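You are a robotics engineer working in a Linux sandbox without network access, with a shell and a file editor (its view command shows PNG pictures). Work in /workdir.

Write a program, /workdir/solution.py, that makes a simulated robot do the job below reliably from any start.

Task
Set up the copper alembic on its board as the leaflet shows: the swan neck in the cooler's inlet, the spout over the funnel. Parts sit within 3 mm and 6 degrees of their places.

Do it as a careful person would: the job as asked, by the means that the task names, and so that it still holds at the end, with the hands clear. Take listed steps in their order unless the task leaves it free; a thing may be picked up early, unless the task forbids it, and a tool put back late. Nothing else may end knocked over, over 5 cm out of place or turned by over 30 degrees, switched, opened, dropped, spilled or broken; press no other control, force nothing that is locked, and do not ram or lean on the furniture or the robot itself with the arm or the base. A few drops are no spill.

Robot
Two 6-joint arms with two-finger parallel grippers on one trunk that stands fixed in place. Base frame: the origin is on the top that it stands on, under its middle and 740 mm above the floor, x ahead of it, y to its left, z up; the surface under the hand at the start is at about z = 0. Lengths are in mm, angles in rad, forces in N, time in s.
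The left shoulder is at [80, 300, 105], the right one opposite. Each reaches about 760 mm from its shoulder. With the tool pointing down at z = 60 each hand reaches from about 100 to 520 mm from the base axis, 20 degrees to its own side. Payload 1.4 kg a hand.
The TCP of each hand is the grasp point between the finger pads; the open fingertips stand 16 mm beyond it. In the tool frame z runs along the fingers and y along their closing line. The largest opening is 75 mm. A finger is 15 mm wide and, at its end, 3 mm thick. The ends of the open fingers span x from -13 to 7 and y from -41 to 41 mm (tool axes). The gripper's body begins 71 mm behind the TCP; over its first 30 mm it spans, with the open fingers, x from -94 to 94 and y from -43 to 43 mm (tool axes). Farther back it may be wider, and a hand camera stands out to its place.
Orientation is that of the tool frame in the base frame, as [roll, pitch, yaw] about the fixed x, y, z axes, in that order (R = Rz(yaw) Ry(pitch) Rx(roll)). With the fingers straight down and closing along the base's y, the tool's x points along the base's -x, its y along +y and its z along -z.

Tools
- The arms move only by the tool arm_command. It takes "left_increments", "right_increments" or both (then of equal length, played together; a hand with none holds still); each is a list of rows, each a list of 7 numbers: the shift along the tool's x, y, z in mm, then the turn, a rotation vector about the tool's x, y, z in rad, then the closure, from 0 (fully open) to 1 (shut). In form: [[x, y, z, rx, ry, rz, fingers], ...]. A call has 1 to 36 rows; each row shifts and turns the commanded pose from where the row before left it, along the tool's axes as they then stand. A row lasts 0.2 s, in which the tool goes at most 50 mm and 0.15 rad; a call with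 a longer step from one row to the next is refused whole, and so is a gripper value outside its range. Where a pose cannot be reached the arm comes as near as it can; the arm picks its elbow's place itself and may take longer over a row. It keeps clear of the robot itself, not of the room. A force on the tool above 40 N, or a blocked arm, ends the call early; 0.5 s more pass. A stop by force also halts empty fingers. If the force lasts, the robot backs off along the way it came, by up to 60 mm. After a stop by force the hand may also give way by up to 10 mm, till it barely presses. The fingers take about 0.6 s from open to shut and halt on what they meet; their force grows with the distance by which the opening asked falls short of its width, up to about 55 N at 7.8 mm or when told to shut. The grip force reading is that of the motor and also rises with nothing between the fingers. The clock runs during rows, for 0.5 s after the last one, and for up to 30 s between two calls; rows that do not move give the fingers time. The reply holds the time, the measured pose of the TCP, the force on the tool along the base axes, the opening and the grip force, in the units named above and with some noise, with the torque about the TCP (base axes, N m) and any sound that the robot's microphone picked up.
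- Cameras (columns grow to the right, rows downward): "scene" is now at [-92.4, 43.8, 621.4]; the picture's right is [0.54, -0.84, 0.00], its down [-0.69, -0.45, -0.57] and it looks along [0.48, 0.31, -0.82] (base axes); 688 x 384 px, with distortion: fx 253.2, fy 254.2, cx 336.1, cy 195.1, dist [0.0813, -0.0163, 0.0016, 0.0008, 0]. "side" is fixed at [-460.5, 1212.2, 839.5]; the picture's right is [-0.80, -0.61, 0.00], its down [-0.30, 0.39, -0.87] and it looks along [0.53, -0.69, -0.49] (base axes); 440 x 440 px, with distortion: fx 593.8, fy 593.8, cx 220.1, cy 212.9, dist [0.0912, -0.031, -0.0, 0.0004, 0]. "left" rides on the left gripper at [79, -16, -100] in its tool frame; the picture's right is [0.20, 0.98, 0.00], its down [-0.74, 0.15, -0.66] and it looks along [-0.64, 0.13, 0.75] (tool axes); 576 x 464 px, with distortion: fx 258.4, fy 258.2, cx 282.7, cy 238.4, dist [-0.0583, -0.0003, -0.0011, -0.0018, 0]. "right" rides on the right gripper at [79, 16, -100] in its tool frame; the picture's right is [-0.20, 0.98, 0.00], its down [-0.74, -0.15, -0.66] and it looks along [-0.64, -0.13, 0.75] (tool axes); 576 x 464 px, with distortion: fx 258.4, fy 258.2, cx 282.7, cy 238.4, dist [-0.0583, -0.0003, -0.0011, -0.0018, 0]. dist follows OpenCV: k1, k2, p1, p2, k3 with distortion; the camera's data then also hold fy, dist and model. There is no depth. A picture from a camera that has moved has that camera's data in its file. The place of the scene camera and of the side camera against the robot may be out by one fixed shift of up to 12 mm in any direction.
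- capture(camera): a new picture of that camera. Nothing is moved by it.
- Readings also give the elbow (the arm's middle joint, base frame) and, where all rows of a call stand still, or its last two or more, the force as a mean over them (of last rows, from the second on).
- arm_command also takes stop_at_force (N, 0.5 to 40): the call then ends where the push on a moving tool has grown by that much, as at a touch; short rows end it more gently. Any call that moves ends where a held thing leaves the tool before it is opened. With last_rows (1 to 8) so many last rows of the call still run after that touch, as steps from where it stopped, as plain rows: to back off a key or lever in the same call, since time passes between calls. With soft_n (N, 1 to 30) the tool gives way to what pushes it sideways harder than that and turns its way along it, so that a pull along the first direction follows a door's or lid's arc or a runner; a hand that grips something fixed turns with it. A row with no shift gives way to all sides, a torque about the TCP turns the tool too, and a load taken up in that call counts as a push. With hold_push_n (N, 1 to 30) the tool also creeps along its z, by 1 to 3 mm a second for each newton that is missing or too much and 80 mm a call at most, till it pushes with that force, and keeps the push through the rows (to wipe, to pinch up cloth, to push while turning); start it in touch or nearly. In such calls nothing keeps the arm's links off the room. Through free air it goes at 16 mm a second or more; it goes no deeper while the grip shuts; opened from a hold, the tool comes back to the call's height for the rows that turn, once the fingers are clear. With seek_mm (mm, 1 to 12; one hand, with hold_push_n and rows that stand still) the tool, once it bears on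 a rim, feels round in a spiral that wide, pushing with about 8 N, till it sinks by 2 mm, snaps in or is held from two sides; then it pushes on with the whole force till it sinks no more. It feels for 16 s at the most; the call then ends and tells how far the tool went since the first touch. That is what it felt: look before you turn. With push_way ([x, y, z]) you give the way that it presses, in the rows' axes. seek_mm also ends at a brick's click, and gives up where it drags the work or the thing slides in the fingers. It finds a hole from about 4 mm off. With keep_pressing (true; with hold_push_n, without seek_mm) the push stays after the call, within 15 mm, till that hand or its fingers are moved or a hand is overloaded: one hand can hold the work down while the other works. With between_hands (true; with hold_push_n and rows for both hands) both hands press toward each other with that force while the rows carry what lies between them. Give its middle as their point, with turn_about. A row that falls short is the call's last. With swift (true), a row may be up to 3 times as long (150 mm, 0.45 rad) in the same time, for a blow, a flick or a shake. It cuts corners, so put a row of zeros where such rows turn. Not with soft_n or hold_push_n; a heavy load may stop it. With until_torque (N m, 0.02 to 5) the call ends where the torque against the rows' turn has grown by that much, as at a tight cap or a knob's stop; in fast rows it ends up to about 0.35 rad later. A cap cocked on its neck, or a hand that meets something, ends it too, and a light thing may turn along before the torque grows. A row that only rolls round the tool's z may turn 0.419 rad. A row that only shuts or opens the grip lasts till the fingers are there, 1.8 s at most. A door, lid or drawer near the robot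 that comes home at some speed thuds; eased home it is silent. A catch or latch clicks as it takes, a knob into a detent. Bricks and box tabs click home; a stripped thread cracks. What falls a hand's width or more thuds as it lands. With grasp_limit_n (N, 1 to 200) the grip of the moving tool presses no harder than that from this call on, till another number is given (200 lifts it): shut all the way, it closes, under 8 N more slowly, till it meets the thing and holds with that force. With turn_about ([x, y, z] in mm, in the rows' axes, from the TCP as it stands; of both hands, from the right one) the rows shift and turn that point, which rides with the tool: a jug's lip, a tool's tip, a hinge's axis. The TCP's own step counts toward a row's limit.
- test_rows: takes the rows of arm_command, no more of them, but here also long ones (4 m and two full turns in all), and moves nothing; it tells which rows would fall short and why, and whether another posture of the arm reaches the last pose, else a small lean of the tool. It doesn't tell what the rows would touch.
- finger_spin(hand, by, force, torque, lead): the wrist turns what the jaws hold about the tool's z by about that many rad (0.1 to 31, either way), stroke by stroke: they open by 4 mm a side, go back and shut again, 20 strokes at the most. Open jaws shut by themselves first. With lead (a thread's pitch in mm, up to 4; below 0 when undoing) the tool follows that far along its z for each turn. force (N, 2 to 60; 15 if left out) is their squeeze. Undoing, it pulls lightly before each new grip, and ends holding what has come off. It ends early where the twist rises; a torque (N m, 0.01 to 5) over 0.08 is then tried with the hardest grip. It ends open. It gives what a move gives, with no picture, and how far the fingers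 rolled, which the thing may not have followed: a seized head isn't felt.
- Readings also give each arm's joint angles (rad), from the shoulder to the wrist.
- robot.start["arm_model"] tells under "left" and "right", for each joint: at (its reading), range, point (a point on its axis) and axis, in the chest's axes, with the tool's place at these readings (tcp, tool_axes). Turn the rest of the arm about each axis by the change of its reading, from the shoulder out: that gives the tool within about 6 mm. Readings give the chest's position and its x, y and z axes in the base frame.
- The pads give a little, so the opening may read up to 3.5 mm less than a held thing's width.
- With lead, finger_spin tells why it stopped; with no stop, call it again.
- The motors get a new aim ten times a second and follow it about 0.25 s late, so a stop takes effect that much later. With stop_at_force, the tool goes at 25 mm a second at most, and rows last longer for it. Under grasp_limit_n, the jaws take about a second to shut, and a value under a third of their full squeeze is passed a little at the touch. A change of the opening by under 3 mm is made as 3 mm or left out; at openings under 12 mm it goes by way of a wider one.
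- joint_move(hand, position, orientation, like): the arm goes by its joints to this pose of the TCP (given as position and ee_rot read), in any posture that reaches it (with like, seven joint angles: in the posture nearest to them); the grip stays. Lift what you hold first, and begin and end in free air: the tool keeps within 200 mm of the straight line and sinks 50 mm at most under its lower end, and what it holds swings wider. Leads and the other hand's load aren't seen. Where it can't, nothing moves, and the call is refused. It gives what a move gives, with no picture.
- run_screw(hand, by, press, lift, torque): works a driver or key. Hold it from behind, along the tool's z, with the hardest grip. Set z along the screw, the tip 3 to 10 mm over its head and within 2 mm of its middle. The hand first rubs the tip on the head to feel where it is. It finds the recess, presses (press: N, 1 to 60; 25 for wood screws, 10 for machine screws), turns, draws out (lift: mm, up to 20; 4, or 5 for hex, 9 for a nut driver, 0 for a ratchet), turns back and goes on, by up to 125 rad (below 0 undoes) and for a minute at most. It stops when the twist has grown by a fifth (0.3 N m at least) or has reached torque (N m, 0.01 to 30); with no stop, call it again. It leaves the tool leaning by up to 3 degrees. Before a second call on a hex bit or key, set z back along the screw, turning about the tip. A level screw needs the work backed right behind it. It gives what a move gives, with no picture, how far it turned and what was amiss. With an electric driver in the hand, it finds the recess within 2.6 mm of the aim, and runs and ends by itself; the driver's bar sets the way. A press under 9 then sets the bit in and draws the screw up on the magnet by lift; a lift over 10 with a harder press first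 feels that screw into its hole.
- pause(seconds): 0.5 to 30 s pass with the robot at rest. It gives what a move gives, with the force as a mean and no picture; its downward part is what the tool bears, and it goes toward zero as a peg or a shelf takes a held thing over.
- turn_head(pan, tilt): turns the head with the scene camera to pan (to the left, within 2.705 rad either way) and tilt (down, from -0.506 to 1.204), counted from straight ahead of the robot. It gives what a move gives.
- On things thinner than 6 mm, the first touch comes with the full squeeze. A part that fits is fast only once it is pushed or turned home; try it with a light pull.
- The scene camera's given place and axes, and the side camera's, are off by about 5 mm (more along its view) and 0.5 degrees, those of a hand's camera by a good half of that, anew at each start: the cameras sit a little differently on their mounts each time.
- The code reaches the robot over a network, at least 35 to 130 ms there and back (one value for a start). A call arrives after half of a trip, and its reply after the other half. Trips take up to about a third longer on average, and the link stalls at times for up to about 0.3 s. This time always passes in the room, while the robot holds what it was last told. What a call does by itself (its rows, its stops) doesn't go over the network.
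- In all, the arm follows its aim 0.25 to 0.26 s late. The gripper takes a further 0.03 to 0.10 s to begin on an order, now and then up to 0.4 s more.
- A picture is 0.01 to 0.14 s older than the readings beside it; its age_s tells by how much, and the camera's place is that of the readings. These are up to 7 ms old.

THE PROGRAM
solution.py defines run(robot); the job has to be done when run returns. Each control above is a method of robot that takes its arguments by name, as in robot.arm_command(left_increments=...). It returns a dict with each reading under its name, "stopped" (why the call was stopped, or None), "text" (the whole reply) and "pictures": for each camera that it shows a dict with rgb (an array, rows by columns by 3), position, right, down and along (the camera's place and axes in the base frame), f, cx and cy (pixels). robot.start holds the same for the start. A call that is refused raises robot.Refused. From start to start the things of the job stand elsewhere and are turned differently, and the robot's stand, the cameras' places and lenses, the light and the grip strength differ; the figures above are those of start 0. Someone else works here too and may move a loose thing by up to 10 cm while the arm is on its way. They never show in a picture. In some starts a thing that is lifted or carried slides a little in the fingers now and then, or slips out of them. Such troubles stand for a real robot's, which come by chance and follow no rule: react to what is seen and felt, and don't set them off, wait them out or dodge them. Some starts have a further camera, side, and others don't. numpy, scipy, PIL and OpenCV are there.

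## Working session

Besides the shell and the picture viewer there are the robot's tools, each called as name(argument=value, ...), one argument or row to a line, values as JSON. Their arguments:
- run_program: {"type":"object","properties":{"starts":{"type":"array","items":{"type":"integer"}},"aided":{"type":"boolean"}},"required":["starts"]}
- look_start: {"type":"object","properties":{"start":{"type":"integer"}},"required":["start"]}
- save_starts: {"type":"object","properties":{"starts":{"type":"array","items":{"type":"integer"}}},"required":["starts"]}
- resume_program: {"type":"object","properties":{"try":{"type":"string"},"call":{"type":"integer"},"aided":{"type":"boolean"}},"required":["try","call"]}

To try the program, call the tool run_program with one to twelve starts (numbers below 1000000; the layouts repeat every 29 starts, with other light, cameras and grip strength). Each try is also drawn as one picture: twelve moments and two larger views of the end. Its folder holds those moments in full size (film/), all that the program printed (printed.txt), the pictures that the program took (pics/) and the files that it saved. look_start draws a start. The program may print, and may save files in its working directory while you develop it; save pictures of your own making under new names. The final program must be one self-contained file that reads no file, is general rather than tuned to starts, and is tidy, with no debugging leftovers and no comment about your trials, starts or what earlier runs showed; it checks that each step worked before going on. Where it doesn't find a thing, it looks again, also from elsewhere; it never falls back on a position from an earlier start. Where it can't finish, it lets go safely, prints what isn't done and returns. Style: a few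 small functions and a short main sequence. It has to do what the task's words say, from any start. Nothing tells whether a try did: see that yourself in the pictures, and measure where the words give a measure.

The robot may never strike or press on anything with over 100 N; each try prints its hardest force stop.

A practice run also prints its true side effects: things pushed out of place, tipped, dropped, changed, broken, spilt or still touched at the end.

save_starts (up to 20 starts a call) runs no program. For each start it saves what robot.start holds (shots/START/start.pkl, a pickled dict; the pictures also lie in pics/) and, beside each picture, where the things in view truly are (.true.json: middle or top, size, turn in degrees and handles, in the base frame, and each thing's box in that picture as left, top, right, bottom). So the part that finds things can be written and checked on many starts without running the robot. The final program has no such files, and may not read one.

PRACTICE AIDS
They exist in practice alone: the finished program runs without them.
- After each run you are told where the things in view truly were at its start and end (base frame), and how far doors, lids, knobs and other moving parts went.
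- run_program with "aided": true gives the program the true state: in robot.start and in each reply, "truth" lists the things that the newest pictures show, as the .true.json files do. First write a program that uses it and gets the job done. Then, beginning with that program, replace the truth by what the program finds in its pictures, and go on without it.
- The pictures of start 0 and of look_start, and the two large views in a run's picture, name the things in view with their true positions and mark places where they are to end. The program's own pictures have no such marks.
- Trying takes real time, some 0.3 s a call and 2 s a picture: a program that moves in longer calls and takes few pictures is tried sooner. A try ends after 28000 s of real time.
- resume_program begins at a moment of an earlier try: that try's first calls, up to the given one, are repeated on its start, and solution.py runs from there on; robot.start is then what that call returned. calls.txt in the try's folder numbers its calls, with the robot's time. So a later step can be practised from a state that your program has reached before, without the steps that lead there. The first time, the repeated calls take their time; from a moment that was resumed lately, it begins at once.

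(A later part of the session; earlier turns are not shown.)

View /tmp/a.png

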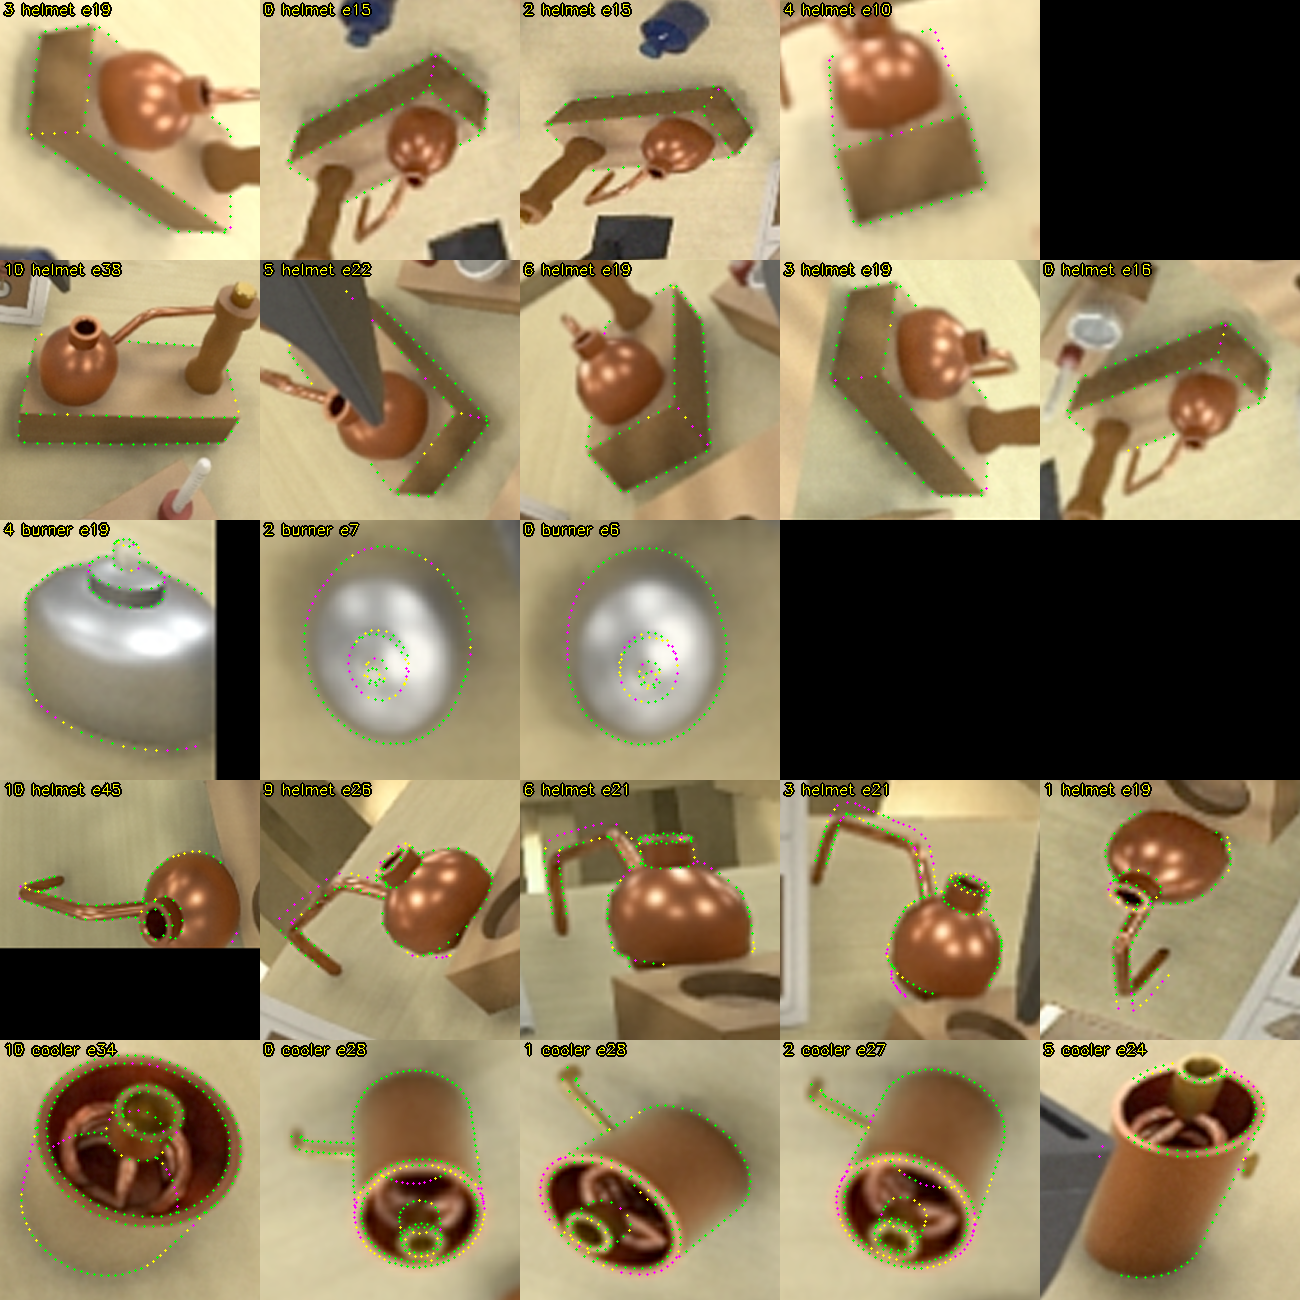

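```bash
cd /workdir && wc -l src/*.py dev/*.py && cat src/01_math.py src/02_shapes.py
```

```text
    94 src/01_math.py
   196 src/02_shapes.py
    95 src/03_parts.py
   116 src/04_kin.py
   168 src/05_picture.py
   132 src/06_fit.py
   166 src/07_arm.py
   157 src/08_bench.py
   160 src/09_find.py
   103 src/10_plan.py
   119 src/11_handle.py
    45 src/12_task.py
    54 dev/aid.py
    26 dev/asm.py
    83 dev/ba.py
     6 dev/build.py
    35 dev/calib1.py
    12 dev/calib2.py
     7 dev/calib3.py
    38 dev/calib4.py
    29 dev/collect.py
    36 dev/colour.py
    81 dev/est.py
    48 dev/ex.py
    25 dev/fd.py
    40 dev/fing.py
    22 dev/fitall.py
    21 dev/fitunder.py
    35 dev/ft.py
    32 dev/geo.py
    39 dev/geo2.py
    12 dev/ident.py
    53 dev/kin.py
     6 dev/mkV.py
     7 dev/pics.py
    18 dev/plantest.py
    12 dev/plot.py
    38 dev/prop.py
     8 dev/rect.py
    48 dev/rep.py
    39 dev/replay.py
     9 dev/sheet.py
    35 dev/show.py
  1565 dev/sol.py
    20 dev/surv.py
   185 dev/vis.py
  4275 total
"""Assembles the copper alembic on its board.

The arms are calibrated against the board by their hand cameras, every part is found and followed by fitting
its shape to the edges in the pictures, and each is steered into its seat by sight, in the leaflet's order.
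Lengths are in mm and angles in rad; poses are 4 x 4 matrices.
"""
from contextlib import suppress
from dataclasses import dataclass, field
from functools import cache, cached_property
from itertools import islice

import cv2
import numpy as np
from scipy.linalg import block_diag
from scipy.ndimage import map_coordinates
from scipy.spatial import ConvexHull
from scipy.spatial.transform import Rotation

RANDOM = np.random.default_rng(0)


class Trouble(Exception):
    """A step that did not work."""


# ---------------------------------------------------------------- poses

def norm(v):
    return np.linalg.norm(v, axis=-1)


def unit(v):
    return v / (norm(v)[..., None] + 1e-12)


def wrap(angle, period=2 * np.pi):
    return (angle + period / 2) % period - period / 2


def pose(rotation=np.eye(3), position=(0, 0, 0)):
    T = np.eye(4)
    T[:3, :3], T[:3, 3] = rotation, position
    return T


def shift(x=0., y=0., z=0.):
    return pose(position=(x, y, z))


def spin(axis, angle):
    """The turn about 'x', 'y' or 'z'; an array of angles gives an array of poses."""
    j, k = {'x': (1, 2), 'y': (2, 0), 'z': (0, 1)}[axis]
    T = np.tile(np.eye(4), np.shape(angle) + (1, 1))
    T[..., j, j] = T[..., k, k] = np.cos(angle)
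    T[..., k, j], T[..., j, k] = np.sin(angle), -np.sin(angle)
    return T


def inv(T):
    return np.linalg.inv(T)


def apply(T, points):
    return np.asarray(points) @ np.swapaxes(T[..., :3, :3], -1, -2) + (T[:3, 3] if T.ndim == 2 else T[..., None, :3, 3])


def to_pose(twist):
    return pose(Rotation.from_rotvec(twist[3:]).as_matrix(), twist[:3])


def to_twist(T):
    return np.r_[T[:3, 3], Rotation.from_matrix(T[:3, :3]).as_rotvec()]


def adjoint(T):
    A = block_diag(T[:3, :3], T[:3, :3])
    A[:3, 3:] = np.cross(T[:3, 3], T[:3, :3].T).T
    return A


def heading(T):
    return np.arctan2(T[1, 0], T[0, 0])


def lean(T):
    return np.arccos(np.clip(T[..., 2, 2], -1, 1))


def between(A, B, count):
    """Poses on the straight way from A to B, without A."""
    twist = to_twist(inv(A) @ B)
    return np.array([A @ to_pose(twist * k / count) for k in range(1, count + 1)])


# ---------------------------------------------------------------- shapes
# A shape gives the signed distance of points from it, points on its skin, sets of points whose convex hulls
# cover it, and the edges that an eye sees on it. Its tone names the colours that it may show.

POINT, TANGENT, OUTWARD, RIM, LABEL, WEIGHT, SHAPE = slice(0, 3), slice(3, 6), slice(6, 9), 9, 10, 11, 12


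def spread(a, b, step):
    count = max(1, round(norm(b - a) / step))
    return a + np.outer((np.arange(count) + .5) / count, b - a)


def spokes(radius, step):
    angle = np.linspace(0, 2 * np.pi, max(8, int(2 * np.pi * radius / step)), endpoint=False)
    return np.c_[np.cos(angle), np.sin(angle), 0 * angle]


def line_distance(points, line):
    start, run = line[:-1], np.diff(line, axis=0)
    offset = points[..., None, :] - start
    share = np.clip((offset * run).sum(-1) / (run * run).sum(-1), 0, 1)
    return norm(offset - share[..., None] * run).min(-1)


def straight_edge(a, b, outward, rim, label, eye, step):
    tangent = unit(b - a)
    seen = max(norm(np.cross(tangent, unit(eye - a))), .05)
    points = spread(a, b, step / seen)
    rest = np.r_[tangent, outward, rim, label, min(1, norm(b - a) * seen / step)]
    return np.c_[points, np.tile(rest, (len(points), 1))]


def round_edge(points, spoke, outward, rim, label):
    ones = np.ones(len(points))
    return np.c_[points, spoke[:, [1, 0, 2]] * (-1, 1, 0), outward, rim * ones, label * ones, ones]


class Lathe:
    """A solid of revolution about z. Its profile of (r, z) runs outwards along the bottom, up, and back."""

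    def __init__(self, tone, profile):
        self.tone, self.profile = tone, np.array(profile, float)
        self.normals = unit(np.diff(self.profile, axis=0))[:, ::-1] * (1, -1)
        self.low, self.high = np.array([0, self.profile[:, 1].min() - 4]), self.profile.max(0) + 4

    @cached_property
    def table(self):
        grid = np.stack(np.meshgrid(*[np.arange(a, b + 1, .5) for a, b in zip(self.low, self.high)], indexing='ij'), -1)
        r, z, inside = grid[..., 0], grid[..., 1] + 1e-6, False
        for a, b in zip(self.profile, np.roll(self.profile, -1, 0)):
            if a[1] != b[1]:
                inside ^= ((a[1] > z) != (b[1] > z)) & (r < a[0] + (z - a[1]) * (b[0] - a[0]) / (b[1] - a[1]))
        return line_distance(grid, self.profile) * np.where(inside, -1, 1)

    def distance(self, points):
        flat = np.stack([np.hypot(points[..., 0], points[..., 1]), points[..., 2]], -1)
        near = np.clip(flat, self.low, self.high)
        inner = map_coordinates(self.table, np.moveaxis((near - self.low) * 2, -1, 0), order=1)
        outer = norm(flat - near)
        return np.where(outer > 0, np.maximum(outer + 4, np.hypot(inner, outer)), inner)

    def skin(self, step):
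        along = np.r_[0, np.cumsum(norm(np.diff(self.profile, axis=0)))]
        marks = np.arange(step / 2, along[-1], step)
        rings = zip(*[np.interp(marks, along, column) for column in self.profile.T])
        return np.vstack([spokes(r, step) * r + (0, 0, z) for r, z in rings])

    def hulls(self):
        return [np.vstack([spokes(r, r / 3 + 1) * r + (0, 0, z) for r, z in self.profile])]

    def edges(self, eye, step):
        found = []
        for i, (r, z) in enumerate(self.profile[1:-1]):
            spoke, (m, n) = spokes(r, step), self.normals[i:i + 2]
            points, below, above = spoke * r + (0, 0, z), spoke * m[0] + (0, 0, m[1]), spoke * n[0] + (0, 0, n[1])
            front = [((eye - points) * normal).sum(1) > 0 for normal in (below, above)]
            rim = (front[0] != front[1]) & (m[0] * n[1] > m[1] * n[0])
            crease = front[0] & front[1] & (m @ n < .8)
            found.append(round_edge(points, spoke, unit(below + above), rim, 2 * i + 1)[rim | crease])
        for i, (a, b, n) in enumerate(zip(self.profile, self.profile[1:], self.normals)):
            cosine = (a[0] - n[1] * (eye[2] - a[1]) / n[0]) / (norm(eye[:2]) + 1e-6) if n[0] > .05 else 1
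            for sign in (1, -1) if abs(cosine) < 1 else ():
                angle = np.arctan2(eye[1], eye[0]) + sign * np.arccos(cosine)
                lifted = [np.array([r * np.cos(angle), r * np.sin(angle), z]) for r, z in (a, b, n)]
                found.append(straight_edge(*lifted, 1, 2 * i, eye, step))
        return np.vstack(found)


class Pipe:
    """A round rod along a line of points."""

    def __init__(self, tone, radius, line):
        self.tone, self.radius, self.line = tone, radius, np.array(line, float)

    def distance(self, points):
        return line_distance(points, self.line) - self.radius

    def skin(self, step):
        middle = np.vstack([spread(a, b, step) for a, b in zip(self.line, self.line[1:])] + [self.line[-1:]])
        return np.vstack([middle + side * self.radius for side in np.r_[np.eye(3)[:2], -np.eye(3)[:2]]])

    def hulls(self):
        ball = unit(np.array(box(*[(-1, 0, 1)] * 3))) * self.radius
        return [np.linspace(a + ball, b + ball, 5).reshape(-1, 3) for a, b in zip(self.line, self.line[1:])]

    def edges(self, eye, step):
        found = []
        for i, (a, b) in enumerate(zip(self.line, self.line[1:])):
            tangent = unit(b - a)
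            toward = eye - a - (eye - a) @ tangent * tangent
            cosine = min(1, self.radius / norm(toward))
            for sign in (1, -1):
                n = cosine * unit(toward) + sign * np.sqrt(1 - cosine ** 2) * np.cross(tangent, unit(toward))
                found.append(straight_edge(a + self.radius * n, b + self.radius * n, n, 1, i, eye, step))
        return np.vstack(found)


class Block:
    """The convex hull of some corners, with round holes (x, y, radius, depth) in its top."""

    def __init__(self, tone, corners, holes=()):
        hull = ConvexHull(corners)
        self.tone, self.holes, self.corners, self.top = tone, holes, hull.points, hull.points[:, 2].max()
        self.planes, normal = np.unique(hull.equations.round(6), axis=0), hull.equations[:, :3]
        self.lines = [(*hull.points[np.delete(hull.simplices[i], k)], normal[i], normal[j])
                      for i, neighbours in enumerate(hull.neighbors) for k, j in enumerate(neighbours)
                      if i < j and normal[i] @ normal[j] < .999]

    def distance(self, points):
        distance = (points @ self.planes[:, :3].T + self.planes[:, 3]).max(-1)
        for x, y, radius, depth in self.holes:
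            distance = np.maximum(distance, np.minimum(radius - norm(points[..., :2] - (x, y)), points[..., 2] - self.top + depth))
        return distance

    def skin(self, step):
        low, high = self.corners.min(0), self.corners.max(0)
        grid = np.stack(np.meshgrid(*[np.linspace(a, b, int((b - a) / step) + 2) for a, b in zip(low, high)]), -1).reshape(-1, 3)
        heights = grid @ self.planes[:, :3].T + self.planes[:, 3]
        points = grid - heights.max(1, keepdims=True) * self.planes[heights.argmax(1), :3]
        return points[(np.abs(heights.max(1)) < step / 2) & (np.abs(self.distance(points)) < .5)]

    def hulls(self):
        return [np.vstack([np.linspace(a, b, 5) for a, b, _, _ in self.lines])]

    def edges(self, eye, step):
        found = [np.zeros((0, SHAPE))]
        for i, (a, b, m, n) in enumerate(self.lines):
            fronts = int((eye - a) @ m > 0) + int((eye - a) @ n > 0)
            if fronts:
                found.append(straight_edge(a, b, unit(m + n), fronts == 1, i, eye, 1.5 * step))
        for i, (x, y, radius, _) in enumerate(self.holes if eye[2] > self.top else ()):
            spoke = spokes(radius, step)
            found.append(round_edge(spoke * radius + (x, y, self.top), spoke, unit((0, 0, 1) - spoke), 0, 100 + i))
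        return np.vstack(found)


def box(xs, ys, zs):
    return [(x, y, z) for x in xs for y in ys for z in zs]


class Body:
    """Shapes that move together."""

    def __init__(self, *shapes):
        self.shapes = shapes

    @cached_property
    def bounds(self):
        points = np.vstack([shape.corners if isinstance(shape, Block) else shape.skin(2) for shape in self.shapes])
        return points.min(0) - 1, points.max(0) + 1

    @cached_property
    def middle(self):
        return sum(self.bounds) / 2

    @cached_property
    def radius(self):
        return norm(self.bounds[1] - self.middle)

    @cached_property
    def skin(self):
        return np.vstack([shape.skin(9) for shape in self.shapes])

    def distance(self, points, within=50):
        """Signed distances, exact only up to `within`."""
        distance = norm(points - np.clip(points, *self.bounds))
        near = distance <= within
        if near.any():
            distance[near] = np.min([shape.distance(points[near]) for shape in self.shapes], axis=0)
        return distance

    def edges(self, eye, step):
        found = [shape.edges(eye, step) for shape in self.shapes]
        return np.vstack([np.c_[edges, np.full(len(edges), i)] for i, edges in enumerate(found)])
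```

```bash
cd /workdir && cat src/03_parts.py src/04_kin.py
```

```text
# ---------------------------------------------------------------- the things of the job

@dataclass(frozen=True)
class Grip:
    """Where the pads meet a part: their middle in its frame, the width there, and the opening to come with."""
    y: float
    z: float
    width: float
    opening: float = 75.
    merit: float = 1.


@dataclass
class Kind:
    """A thing's shape and symmetry (0 if round); for a part also its seat, how deep it enters, its grips,
    and how it rests on the table (None if it cannot stand)."""
    body: Body
    symmetry: int = 1
    support: str = None
    seat: tuple = None
    depth: float = 0.
    grips: tuple = ()
    squeeze: float = 40.
    stances: tuple = (shift(),)
    feet: tuple = ((0, 0, 0),)
    home: tuple = None
    facing: float = None
    stray: float = 600.
    twins: int = 1


def turned(tone, *numbers):
    return Lathe(tone, np.reshape(numbers, (-1, 2)))


ANY = 'blue brass copper dark grey wood'
LEGS = [(42 * np.cos(angle), 42 * np.sin(angle)) for angle in np.radians([30, 150, 270])]
HOLES = [(-70, 20, 26, 8), (75, 20, 12.3, 14), (75, -37, 21, 8)] + [(x - 70, y + 20, 4.2, 12) for x, y in LEGS]
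STEPS = [Block('table', box((x - 8, x + 8), ys, (0, z))) for x in (0, 65)
         for ys, z in (((-93, -57), 160), ((-57, -7), 122), ((-7, 43), 84), ((43, 93), 46))]
PEGS = [Pipe('brass', 3, [(x, y, z), (x, y, z + 21)]) for x in (0, 65) for y, z in ((-75, 160), (-32, 122))]
PHIALS = [Pipe(ANY, 14, [(x, y, 14), (x, y, 62)]) for x in (-185, -123, -61) for y in (0, 62, 124, 186)]

KINDS = {
    'board': Kind(Body(Block('wood', box((-135, 135), (-75, 75), (0, 23)), HOLES)), twins=2),
    'leaflet': Kind(Body(Block('grey', [(x, y + t, z) for x in (-210, 210) for t in (0, 3) for y, z in ((-96, 0), (39, 265))])), facing=-np.pi / 2, stray=250),
    'other kit': Kind(Body(*STEPS, *PEGS, *PHIALS), facing=0., stray=750),
    'helmet rest': Kind(Body(Block('wood', box((-80, 80), (-33, 33), (0, 40)))), 2),
    'glass rest': Kind(Body(Block('wood', box((-55, 55), (-25, 25), (0, 40)))), 2),
    'burner': Kind(
        Body(turned('grey', 0, 0, 24.9, 0, 24.9, 26.1, 21.4, 31.6, 18.3, 33.6, 8.9, 36.3, 8.9, 42.2, 3.1, 44.7, 3.1, 50.5, 1.9, 52.2, 0, 52.2)),
        0, 'board', (-70, 20, 15), 8, (Grip(0, 28, 50, 70), Grip(0, 28, 50, 61, .5), Grip(0, 52, 18, 32, .25))),
    'tripod': Kind(
        Body(turned('dark', 33.2, 76, 33.2, 72.2, 46.8, 72.2, 46.8, 80, 33.2, 80, 33.2, 76),
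             *[Pipe('dark grey', 3.3, [(x, y, 2), (x, y, 72)]) for x, y in LEGS]),
        3, 'board', (-70, 20, 11), 12, (Grip(39, 80, 16, 42), Grip(-39, 80, 16, 42)), feet=[(x, y, 0) for x, y in LEGS], twins=12),
    'pot': Kind(
        Body(turned('copper', 0, 0, 28, 0, 31.4, 3.1, 31.4, 8.1, 41.8, 8.1, 45.5, 14, 49.1, 24, 50.4, 30, 50.2, 36, 49.2, 42, 47.7, 48,
                    44.8, 53, 41.6, 58, 36.1, 64.6, 27.8, 70.2, 27.8, 91.8, 25.5, 91.8, 25.5, 10, 0, 10)),
        0, 'tripod', (0, 0, 72), 8, (Grip(0, 90, 55),)),
    'sieve': Kind(
        Body(turned('brass', 0, 0, 20.8, 0, 23.6, 3, 23.6, 16, 27.5, 16, 27.5, 19, 2.9, 19, 2.9, 30, 6.8, 30, 6.8, 41, 5.4, 42, 0, 42)),
        0, 'pot', (0, 0, 76), 16, (Grip(0, 39.5, 14, 44),)),
    'column': Kind(
        Body(turned('copper', 23.2, 40, 23.2, 12, 29, 12, 29, 0, 32.4, 0, 32.4, 16, 25.9, 22, 25.9, 62.2, 23.2, 62.2, 23.2, 40)),
        0, 'pot', (0, 0, 83), 12, (Grip(0, 50, 52),)),
    'pillar': Kind(
        Body(turned('wood copper brass', 0, 0, 10.3, 0, 11.7, 1.5, 11.7, 14.5, 15.8, 14.5, 15.8, 22.6, 10.9, 33.4, 12.8, 58, 11, 83.7, 16, 92, 16, 104, 0, 104),
             turned('brass', 0, 103.5, 7.9, 103.5, 7.9, 114.5, 6.4, 116, 0, 116)),
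        0, 'board', (75, 20, 9), 14, (Grip(0, 102, 32, 62),), home=('helmet rest', shift(55, 0, 26))),
    'bottle': Kind(
        Body(turned('blue dark', 0, 0, 19.8, 0, 19.8, 37.2, 8.9, 49.3, 8.9, 59.7, 6.1, 59.7, 6.1, 30, 0, 30)),
        0, 'board', (75, -37, 15), 8, (Grip(0, 32, 40, 68),)),
    'funnel': Kind(
        Body(turned('grey', 0, 0, 2.3, 0, 4.1, 1.6, 4.1, 20.5, 9, 20.5, 9, 23.7, 19.2, 36.7, 19.2, 44.2, 17.2, 44.2, 17.2, 37, 2, 23.5, 0, 23.5)),
        0, 'bottle', (0, 0, 40), 20, (Grip(0, 44, 38, 64),), 20, (), home=('glass rest', shift(30, 0, 20))),
    'cooler': Kind(
        Body(turned('copper', 0, 0, 29.4, 0, 29.4, 80.2, 26.4, 80.2, 26.4, 14, 0, 14),
             turned('brass', 0, 82.4, 9, 82.4, 9, 100.3, 7, 100.3, 7, 85, 0, 85),
             Pipe('brass', 2.6, [(0, -28, 23), (0, -53.4, 18.6), (0, -57.3, 13.6), (0, -57.3, 6)])),
        1, 'pillar', (0, 0, 104), 12, (Grip(0, 64, 58),), twins=36),
    'helmet': Kind(
        Body(turned('copper', 0, 0, 20, 0, 22, 2.2, 22, 14.5, 28.1, 14.5, 28.1, 30.3, 26.5, 38.6, 21.1, 45.6, 15.3, 51.6, 10.4, 54.3,
                    10.4, 66, 6.8, 66, 6.8, 10, 0, 10),
             Pipe('copper wood', 3.8, [(20, 0, 35.5), (41, 0, 54.6), (49, 0, 59.9), (58, 0, 60.2), (131, 0, 38.8), (139, 0, 34.7),
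                                  (143.9, 0, 27), (145.3, 0, 21.6), (145.3, 0, -11)])),
        1, 'column', (0, 0, 48), 14, (Grip(0, 33, 57), Grip(0, 70, 21, 44)),
        stances=(shift(z=2.2) @ spin('y', -.1), shift(z=22) @ spin('y', .06)),
        feet=[(0, 0, 0), (145, 0, -13)], home=('helmet rest', shift(-45, 0, 26) @ spin('z', .436))),
    'thermometer': Kind(
        Body(turned('grey', 0, 45, 3.7, 45, 3.7, 97, 2, 100, 0, 100),
             turned('copper', 0, 0, 1.6, 0, 2.9, 1, 2.9, 20, 4.9, 20, 6.2, 21.3, 6.2, 32, 8.9, 32, 8.9, 46, 0, 46)),
        0, 'helmet', (0, 0, 34), 32, (Grip(0, 51, 18, 44), Grip(0, 68, 7.4, 40)), 15, (), home=('glass rest', shift(30, 0, 8))),
}
ORDER = ('burner', 'tripod', 'pot', 'sieve', 'column', 'pillar', 'bottle', 'funnel', 'cooler', 'helmet', 'thermometer')
# ---------------------------------------------------------------- the robot's build

SIDE = {'left': 1, 'right': -1}
LOWEST = np.array([-2.583, -1.535, .035, -1.535, .035, -2.059])
HIGHEST = np.array([3.019, 2.059, 3.054, 1.535, 3.106, 2.059])
PARKED = np.array([0, -.7, 1.7, .5, np.pi / 2, 0])
UPPER_ARM, FOREARM, FOREARM_BEND, WRIST, HAND, HAND_OFFSET = 264., 245., 60., 74., 166.3, 44.
OPENING = 75.


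def links(hand, q):
    """The frames of the six links, the tool last, for joint angles of any leading shape."""
    side, q = SIDE[hand], np.moveaxis(np.asarray(q), -1, 0)
    frames = [shift(60, 300 * side, 105) @ spin('z', -side * q[0])]
    for step in (shift(x=20) @ spin('y', q[1]), shift(z=UPPER_ARM) @ spin('y', q[2]),
                 shift(-FOREARM_BEND, 0, FOREARM) @ spin('y', q[3]),
                 shift(z=WRIST) @ spin('x', side * (np.pi / 2 - q[4])),
                 spin('z', -side * q[5]) @ shift(HAND_OFFSET, 0, HAND)):
        frames.append(frames[-1] @ step)
    return np.array(frames)


def joint_angles(hand, T, stretch=.975):
    """The joint angles for tool poses of any leading shape; the elbow is out of range where they are too far."""
    side = SIDE[hand]
    x, y, z = np.moveaxis((T @ (-HAND_OFFSET, 0, -HAND, 1))[..., :3] - (60, 300 * side, 105), -1, 0)
    yaw = np.arctan2(y, x)
    R = spin('z', -yaw) @ T
    pitch = (np.arctan2(R[..., 0, 2], R[..., 2, 2]) + 1) % (2 * np.pi) - 1
    swing = -np.arcsin(np.clip(R[..., 1, 2], -1, 1))
    R = spin('x', -swing) @ spin('y', -pitch) @ R
    out, up = np.hypot(x, y) - 20 - WRIST * np.sin(pitch), z - WRIST * np.cos(pitch)
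    length = np.hypot(FOREARM, FOREARM_BEND)
    cosine = (out ** 2 + up ** 2 - UPPER_ARM ** 2 - length ** 2) / (2 * UPPER_ARM * length)
    bend = np.arccos(np.clip(cosine, -1, 1))
    shoulder = np.arctan2(out, up) - np.arctan2(length * np.sin(bend), UPPER_ARM + length * np.cos(bend))
    elbow = np.where(np.abs(cosine) <= stretch, bend + np.arctan2(FOREARM_BEND, FOREARM), -1)
    return np.stack([-side * yaw, shoulder, elbow, pitch - shoulder - elbow, np.pi / 2 - side * swing,
                     -side * np.arctan2(R[..., 1, 0], R[..., 0, 0])], -1)


def slack(q):
    """How far the joints are from their ends, and the wrist from the first joint's axis, where the arm cannot steer."""
    upper, fore, wrist = np.moveaxis(np.cumsum(q[..., 1:4], -1), -1, 0)
    radius = 20 + UPPER_ARM * np.sin(upper) + FOREARM * np.sin(fore) - FOREARM_BEND * np.cos(fore) + WRIST * np.sin(wrist)
    return np.minimum(np.minimum(q - LOWEST, HIGHEST - q).min(-1), (radius - 20) / 300)


def aim(azimuth, tilt):
    """The tool's turn with its fingers tilted from straight down toward the azimuth, closing level."""
    return spin('z', azimuth) @ spin('y', np.pi - tilt)


def weight_torques(hand, frames):
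    """The arm's own weight as torques on joints 2 to 5, in N m."""
    masses = [(1, (0, 0, 130), 1.5), (2, (-50, 0, 120), 1.), (3, (0, 0, 60), .8), (5, (-44, 0, -110), .8)]
    axes = [frames[1][..., :3, 1], frames[2][..., :3, 1], frames[3][..., :3, 1], -SIDE[hand] * frames[4][..., :3, 0]]
    torques = np.zeros(frames.shape[1:-2] + (4,))
    for link, centre, mass in masses:
        for j, axis in enumerate(axes[:link]):
            arm = (frames[link] @ (*centre, 1))[..., :3] - frames[j + 1][..., :3, 3]
            torques[..., j] += .00981 * mass * (arm[..., 0] * axis[..., 1] - arm[..., 1] * axis[..., 0])
    return torques


@cache
def fingers(width):
    """Both fingers at this opening, from cross sections (z, near x, far x, thickness, gap)."""
    sections = [(14.2, 7.5, -4.7, 2.5, 0), (-12.6, 8, -27.4, 6.8, .6), (-52, 8.2, -63.5, 23, 2.5)]
    blocks = []
    for side in (1, -1):
        cuts = [[(x, side * (width / 2 + y), z) for x, y in ((near, gap), (near, thick), (far, gap), (.7 * far + .3 * near, gap + 2.5))]
                for z, near, far, thick, gap in sections]
        blocks += [Block('dark', cuts[0] + cuts[1]), Block('dark', cuts[1] + cuts[2])]
    return Body(*blocks)


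PALM = Body(Block('dark', box((-96, 12), (-64, 64), (-90, -52))))


@cache
def hand_body(hand):
    """The hand behind its fingers, with the stick that carries the camera."""
    y = -16 * SIDE[hand]
    return Body(*PALM.shapes, Pipe('dark', 36, [(-44, 0, -170), (-44, 0, -100)]), Pipe('dark', 9, [(-20, 0, -122), (65, y, -114)]),
                Pipe('dark', 20, [(78, y, -112), (86, y, -112)]))


def beads(a, b, radius, step):
    a, b = np.array(a, float), np.array(b, float)
    points = np.linspace(a, b, int(norm(b - a) / step) + 2)
    return np.c_[points, np.full(len(points), radius)]


ARM_BALLS = {1: beads((0, 0, 110), (0, 0, 264), 46, 50),
             2: np.vstack([beads((-60, 0, 0), (-60, 0, 245), 42, 45)]),
             3: np.array([(-62, 0, 74, 44), (0, 0, 74, 40)], float)}


@cache
def hand_balls(hand, width):
    """Balls (x, y, z, radius) in the tool's frame that cover the hand and its camera."""
    balls = [beads((-44, 0, -170), (-44, 0, -100), 34, 25), beads((-20, 0, -122), (65, -16 * SIDE[hand], -114), 9, 15),
             [(82, -16 * SIDE[hand], -112, 22)]]
    balls += [beads((x, -36, -78), (x, 36, -78), 18, 18) for x in (-80, -56, -32, -8)]
    for side in (1, -1):
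        y = side * width / 2
        balls += [beads((x, y + side * 1.5, 13), (x2, y + side * 4, -12), 2, 4) for x, x2 in ((6, 6), (1, -10), (-3.5, -25))]
        balls += [beads((x, y + side * 4.5, -16), (x2, y + side * 13, -54), 4.5, 7) for x, x2 in ((4, 4), (-12, -30), (-26, -60))]
        balls += [beads((2, y + side * 11, -30), (2, y + side * 21, -54), 5, 8), beads((0, y + side * 14, -64), (-84, y + side * 14, -64), 12, 14)]
    return np.vstack(balls)


FOOT = Body(Block('dark', box((-38, 38), (-102, 102), (0, 8))), Lathe('dark', [(0, 0), (45, 0), (45, 60), (62, 70), (62, 150), (0, 150)]))
POST = Body(Lathe('dark', [(0, 0), (60, 0), (60, 50), (48, 60), (48, 120), (0, 120)]), Pipe('dark', 28, [(0, 0, 80), (-160, 0, 400), (-120, 0, 640)]))
TRUNK = [(POST, shift()), (FOOT, shift(60, 300)), (FOOT, shift(60, -300))]
```

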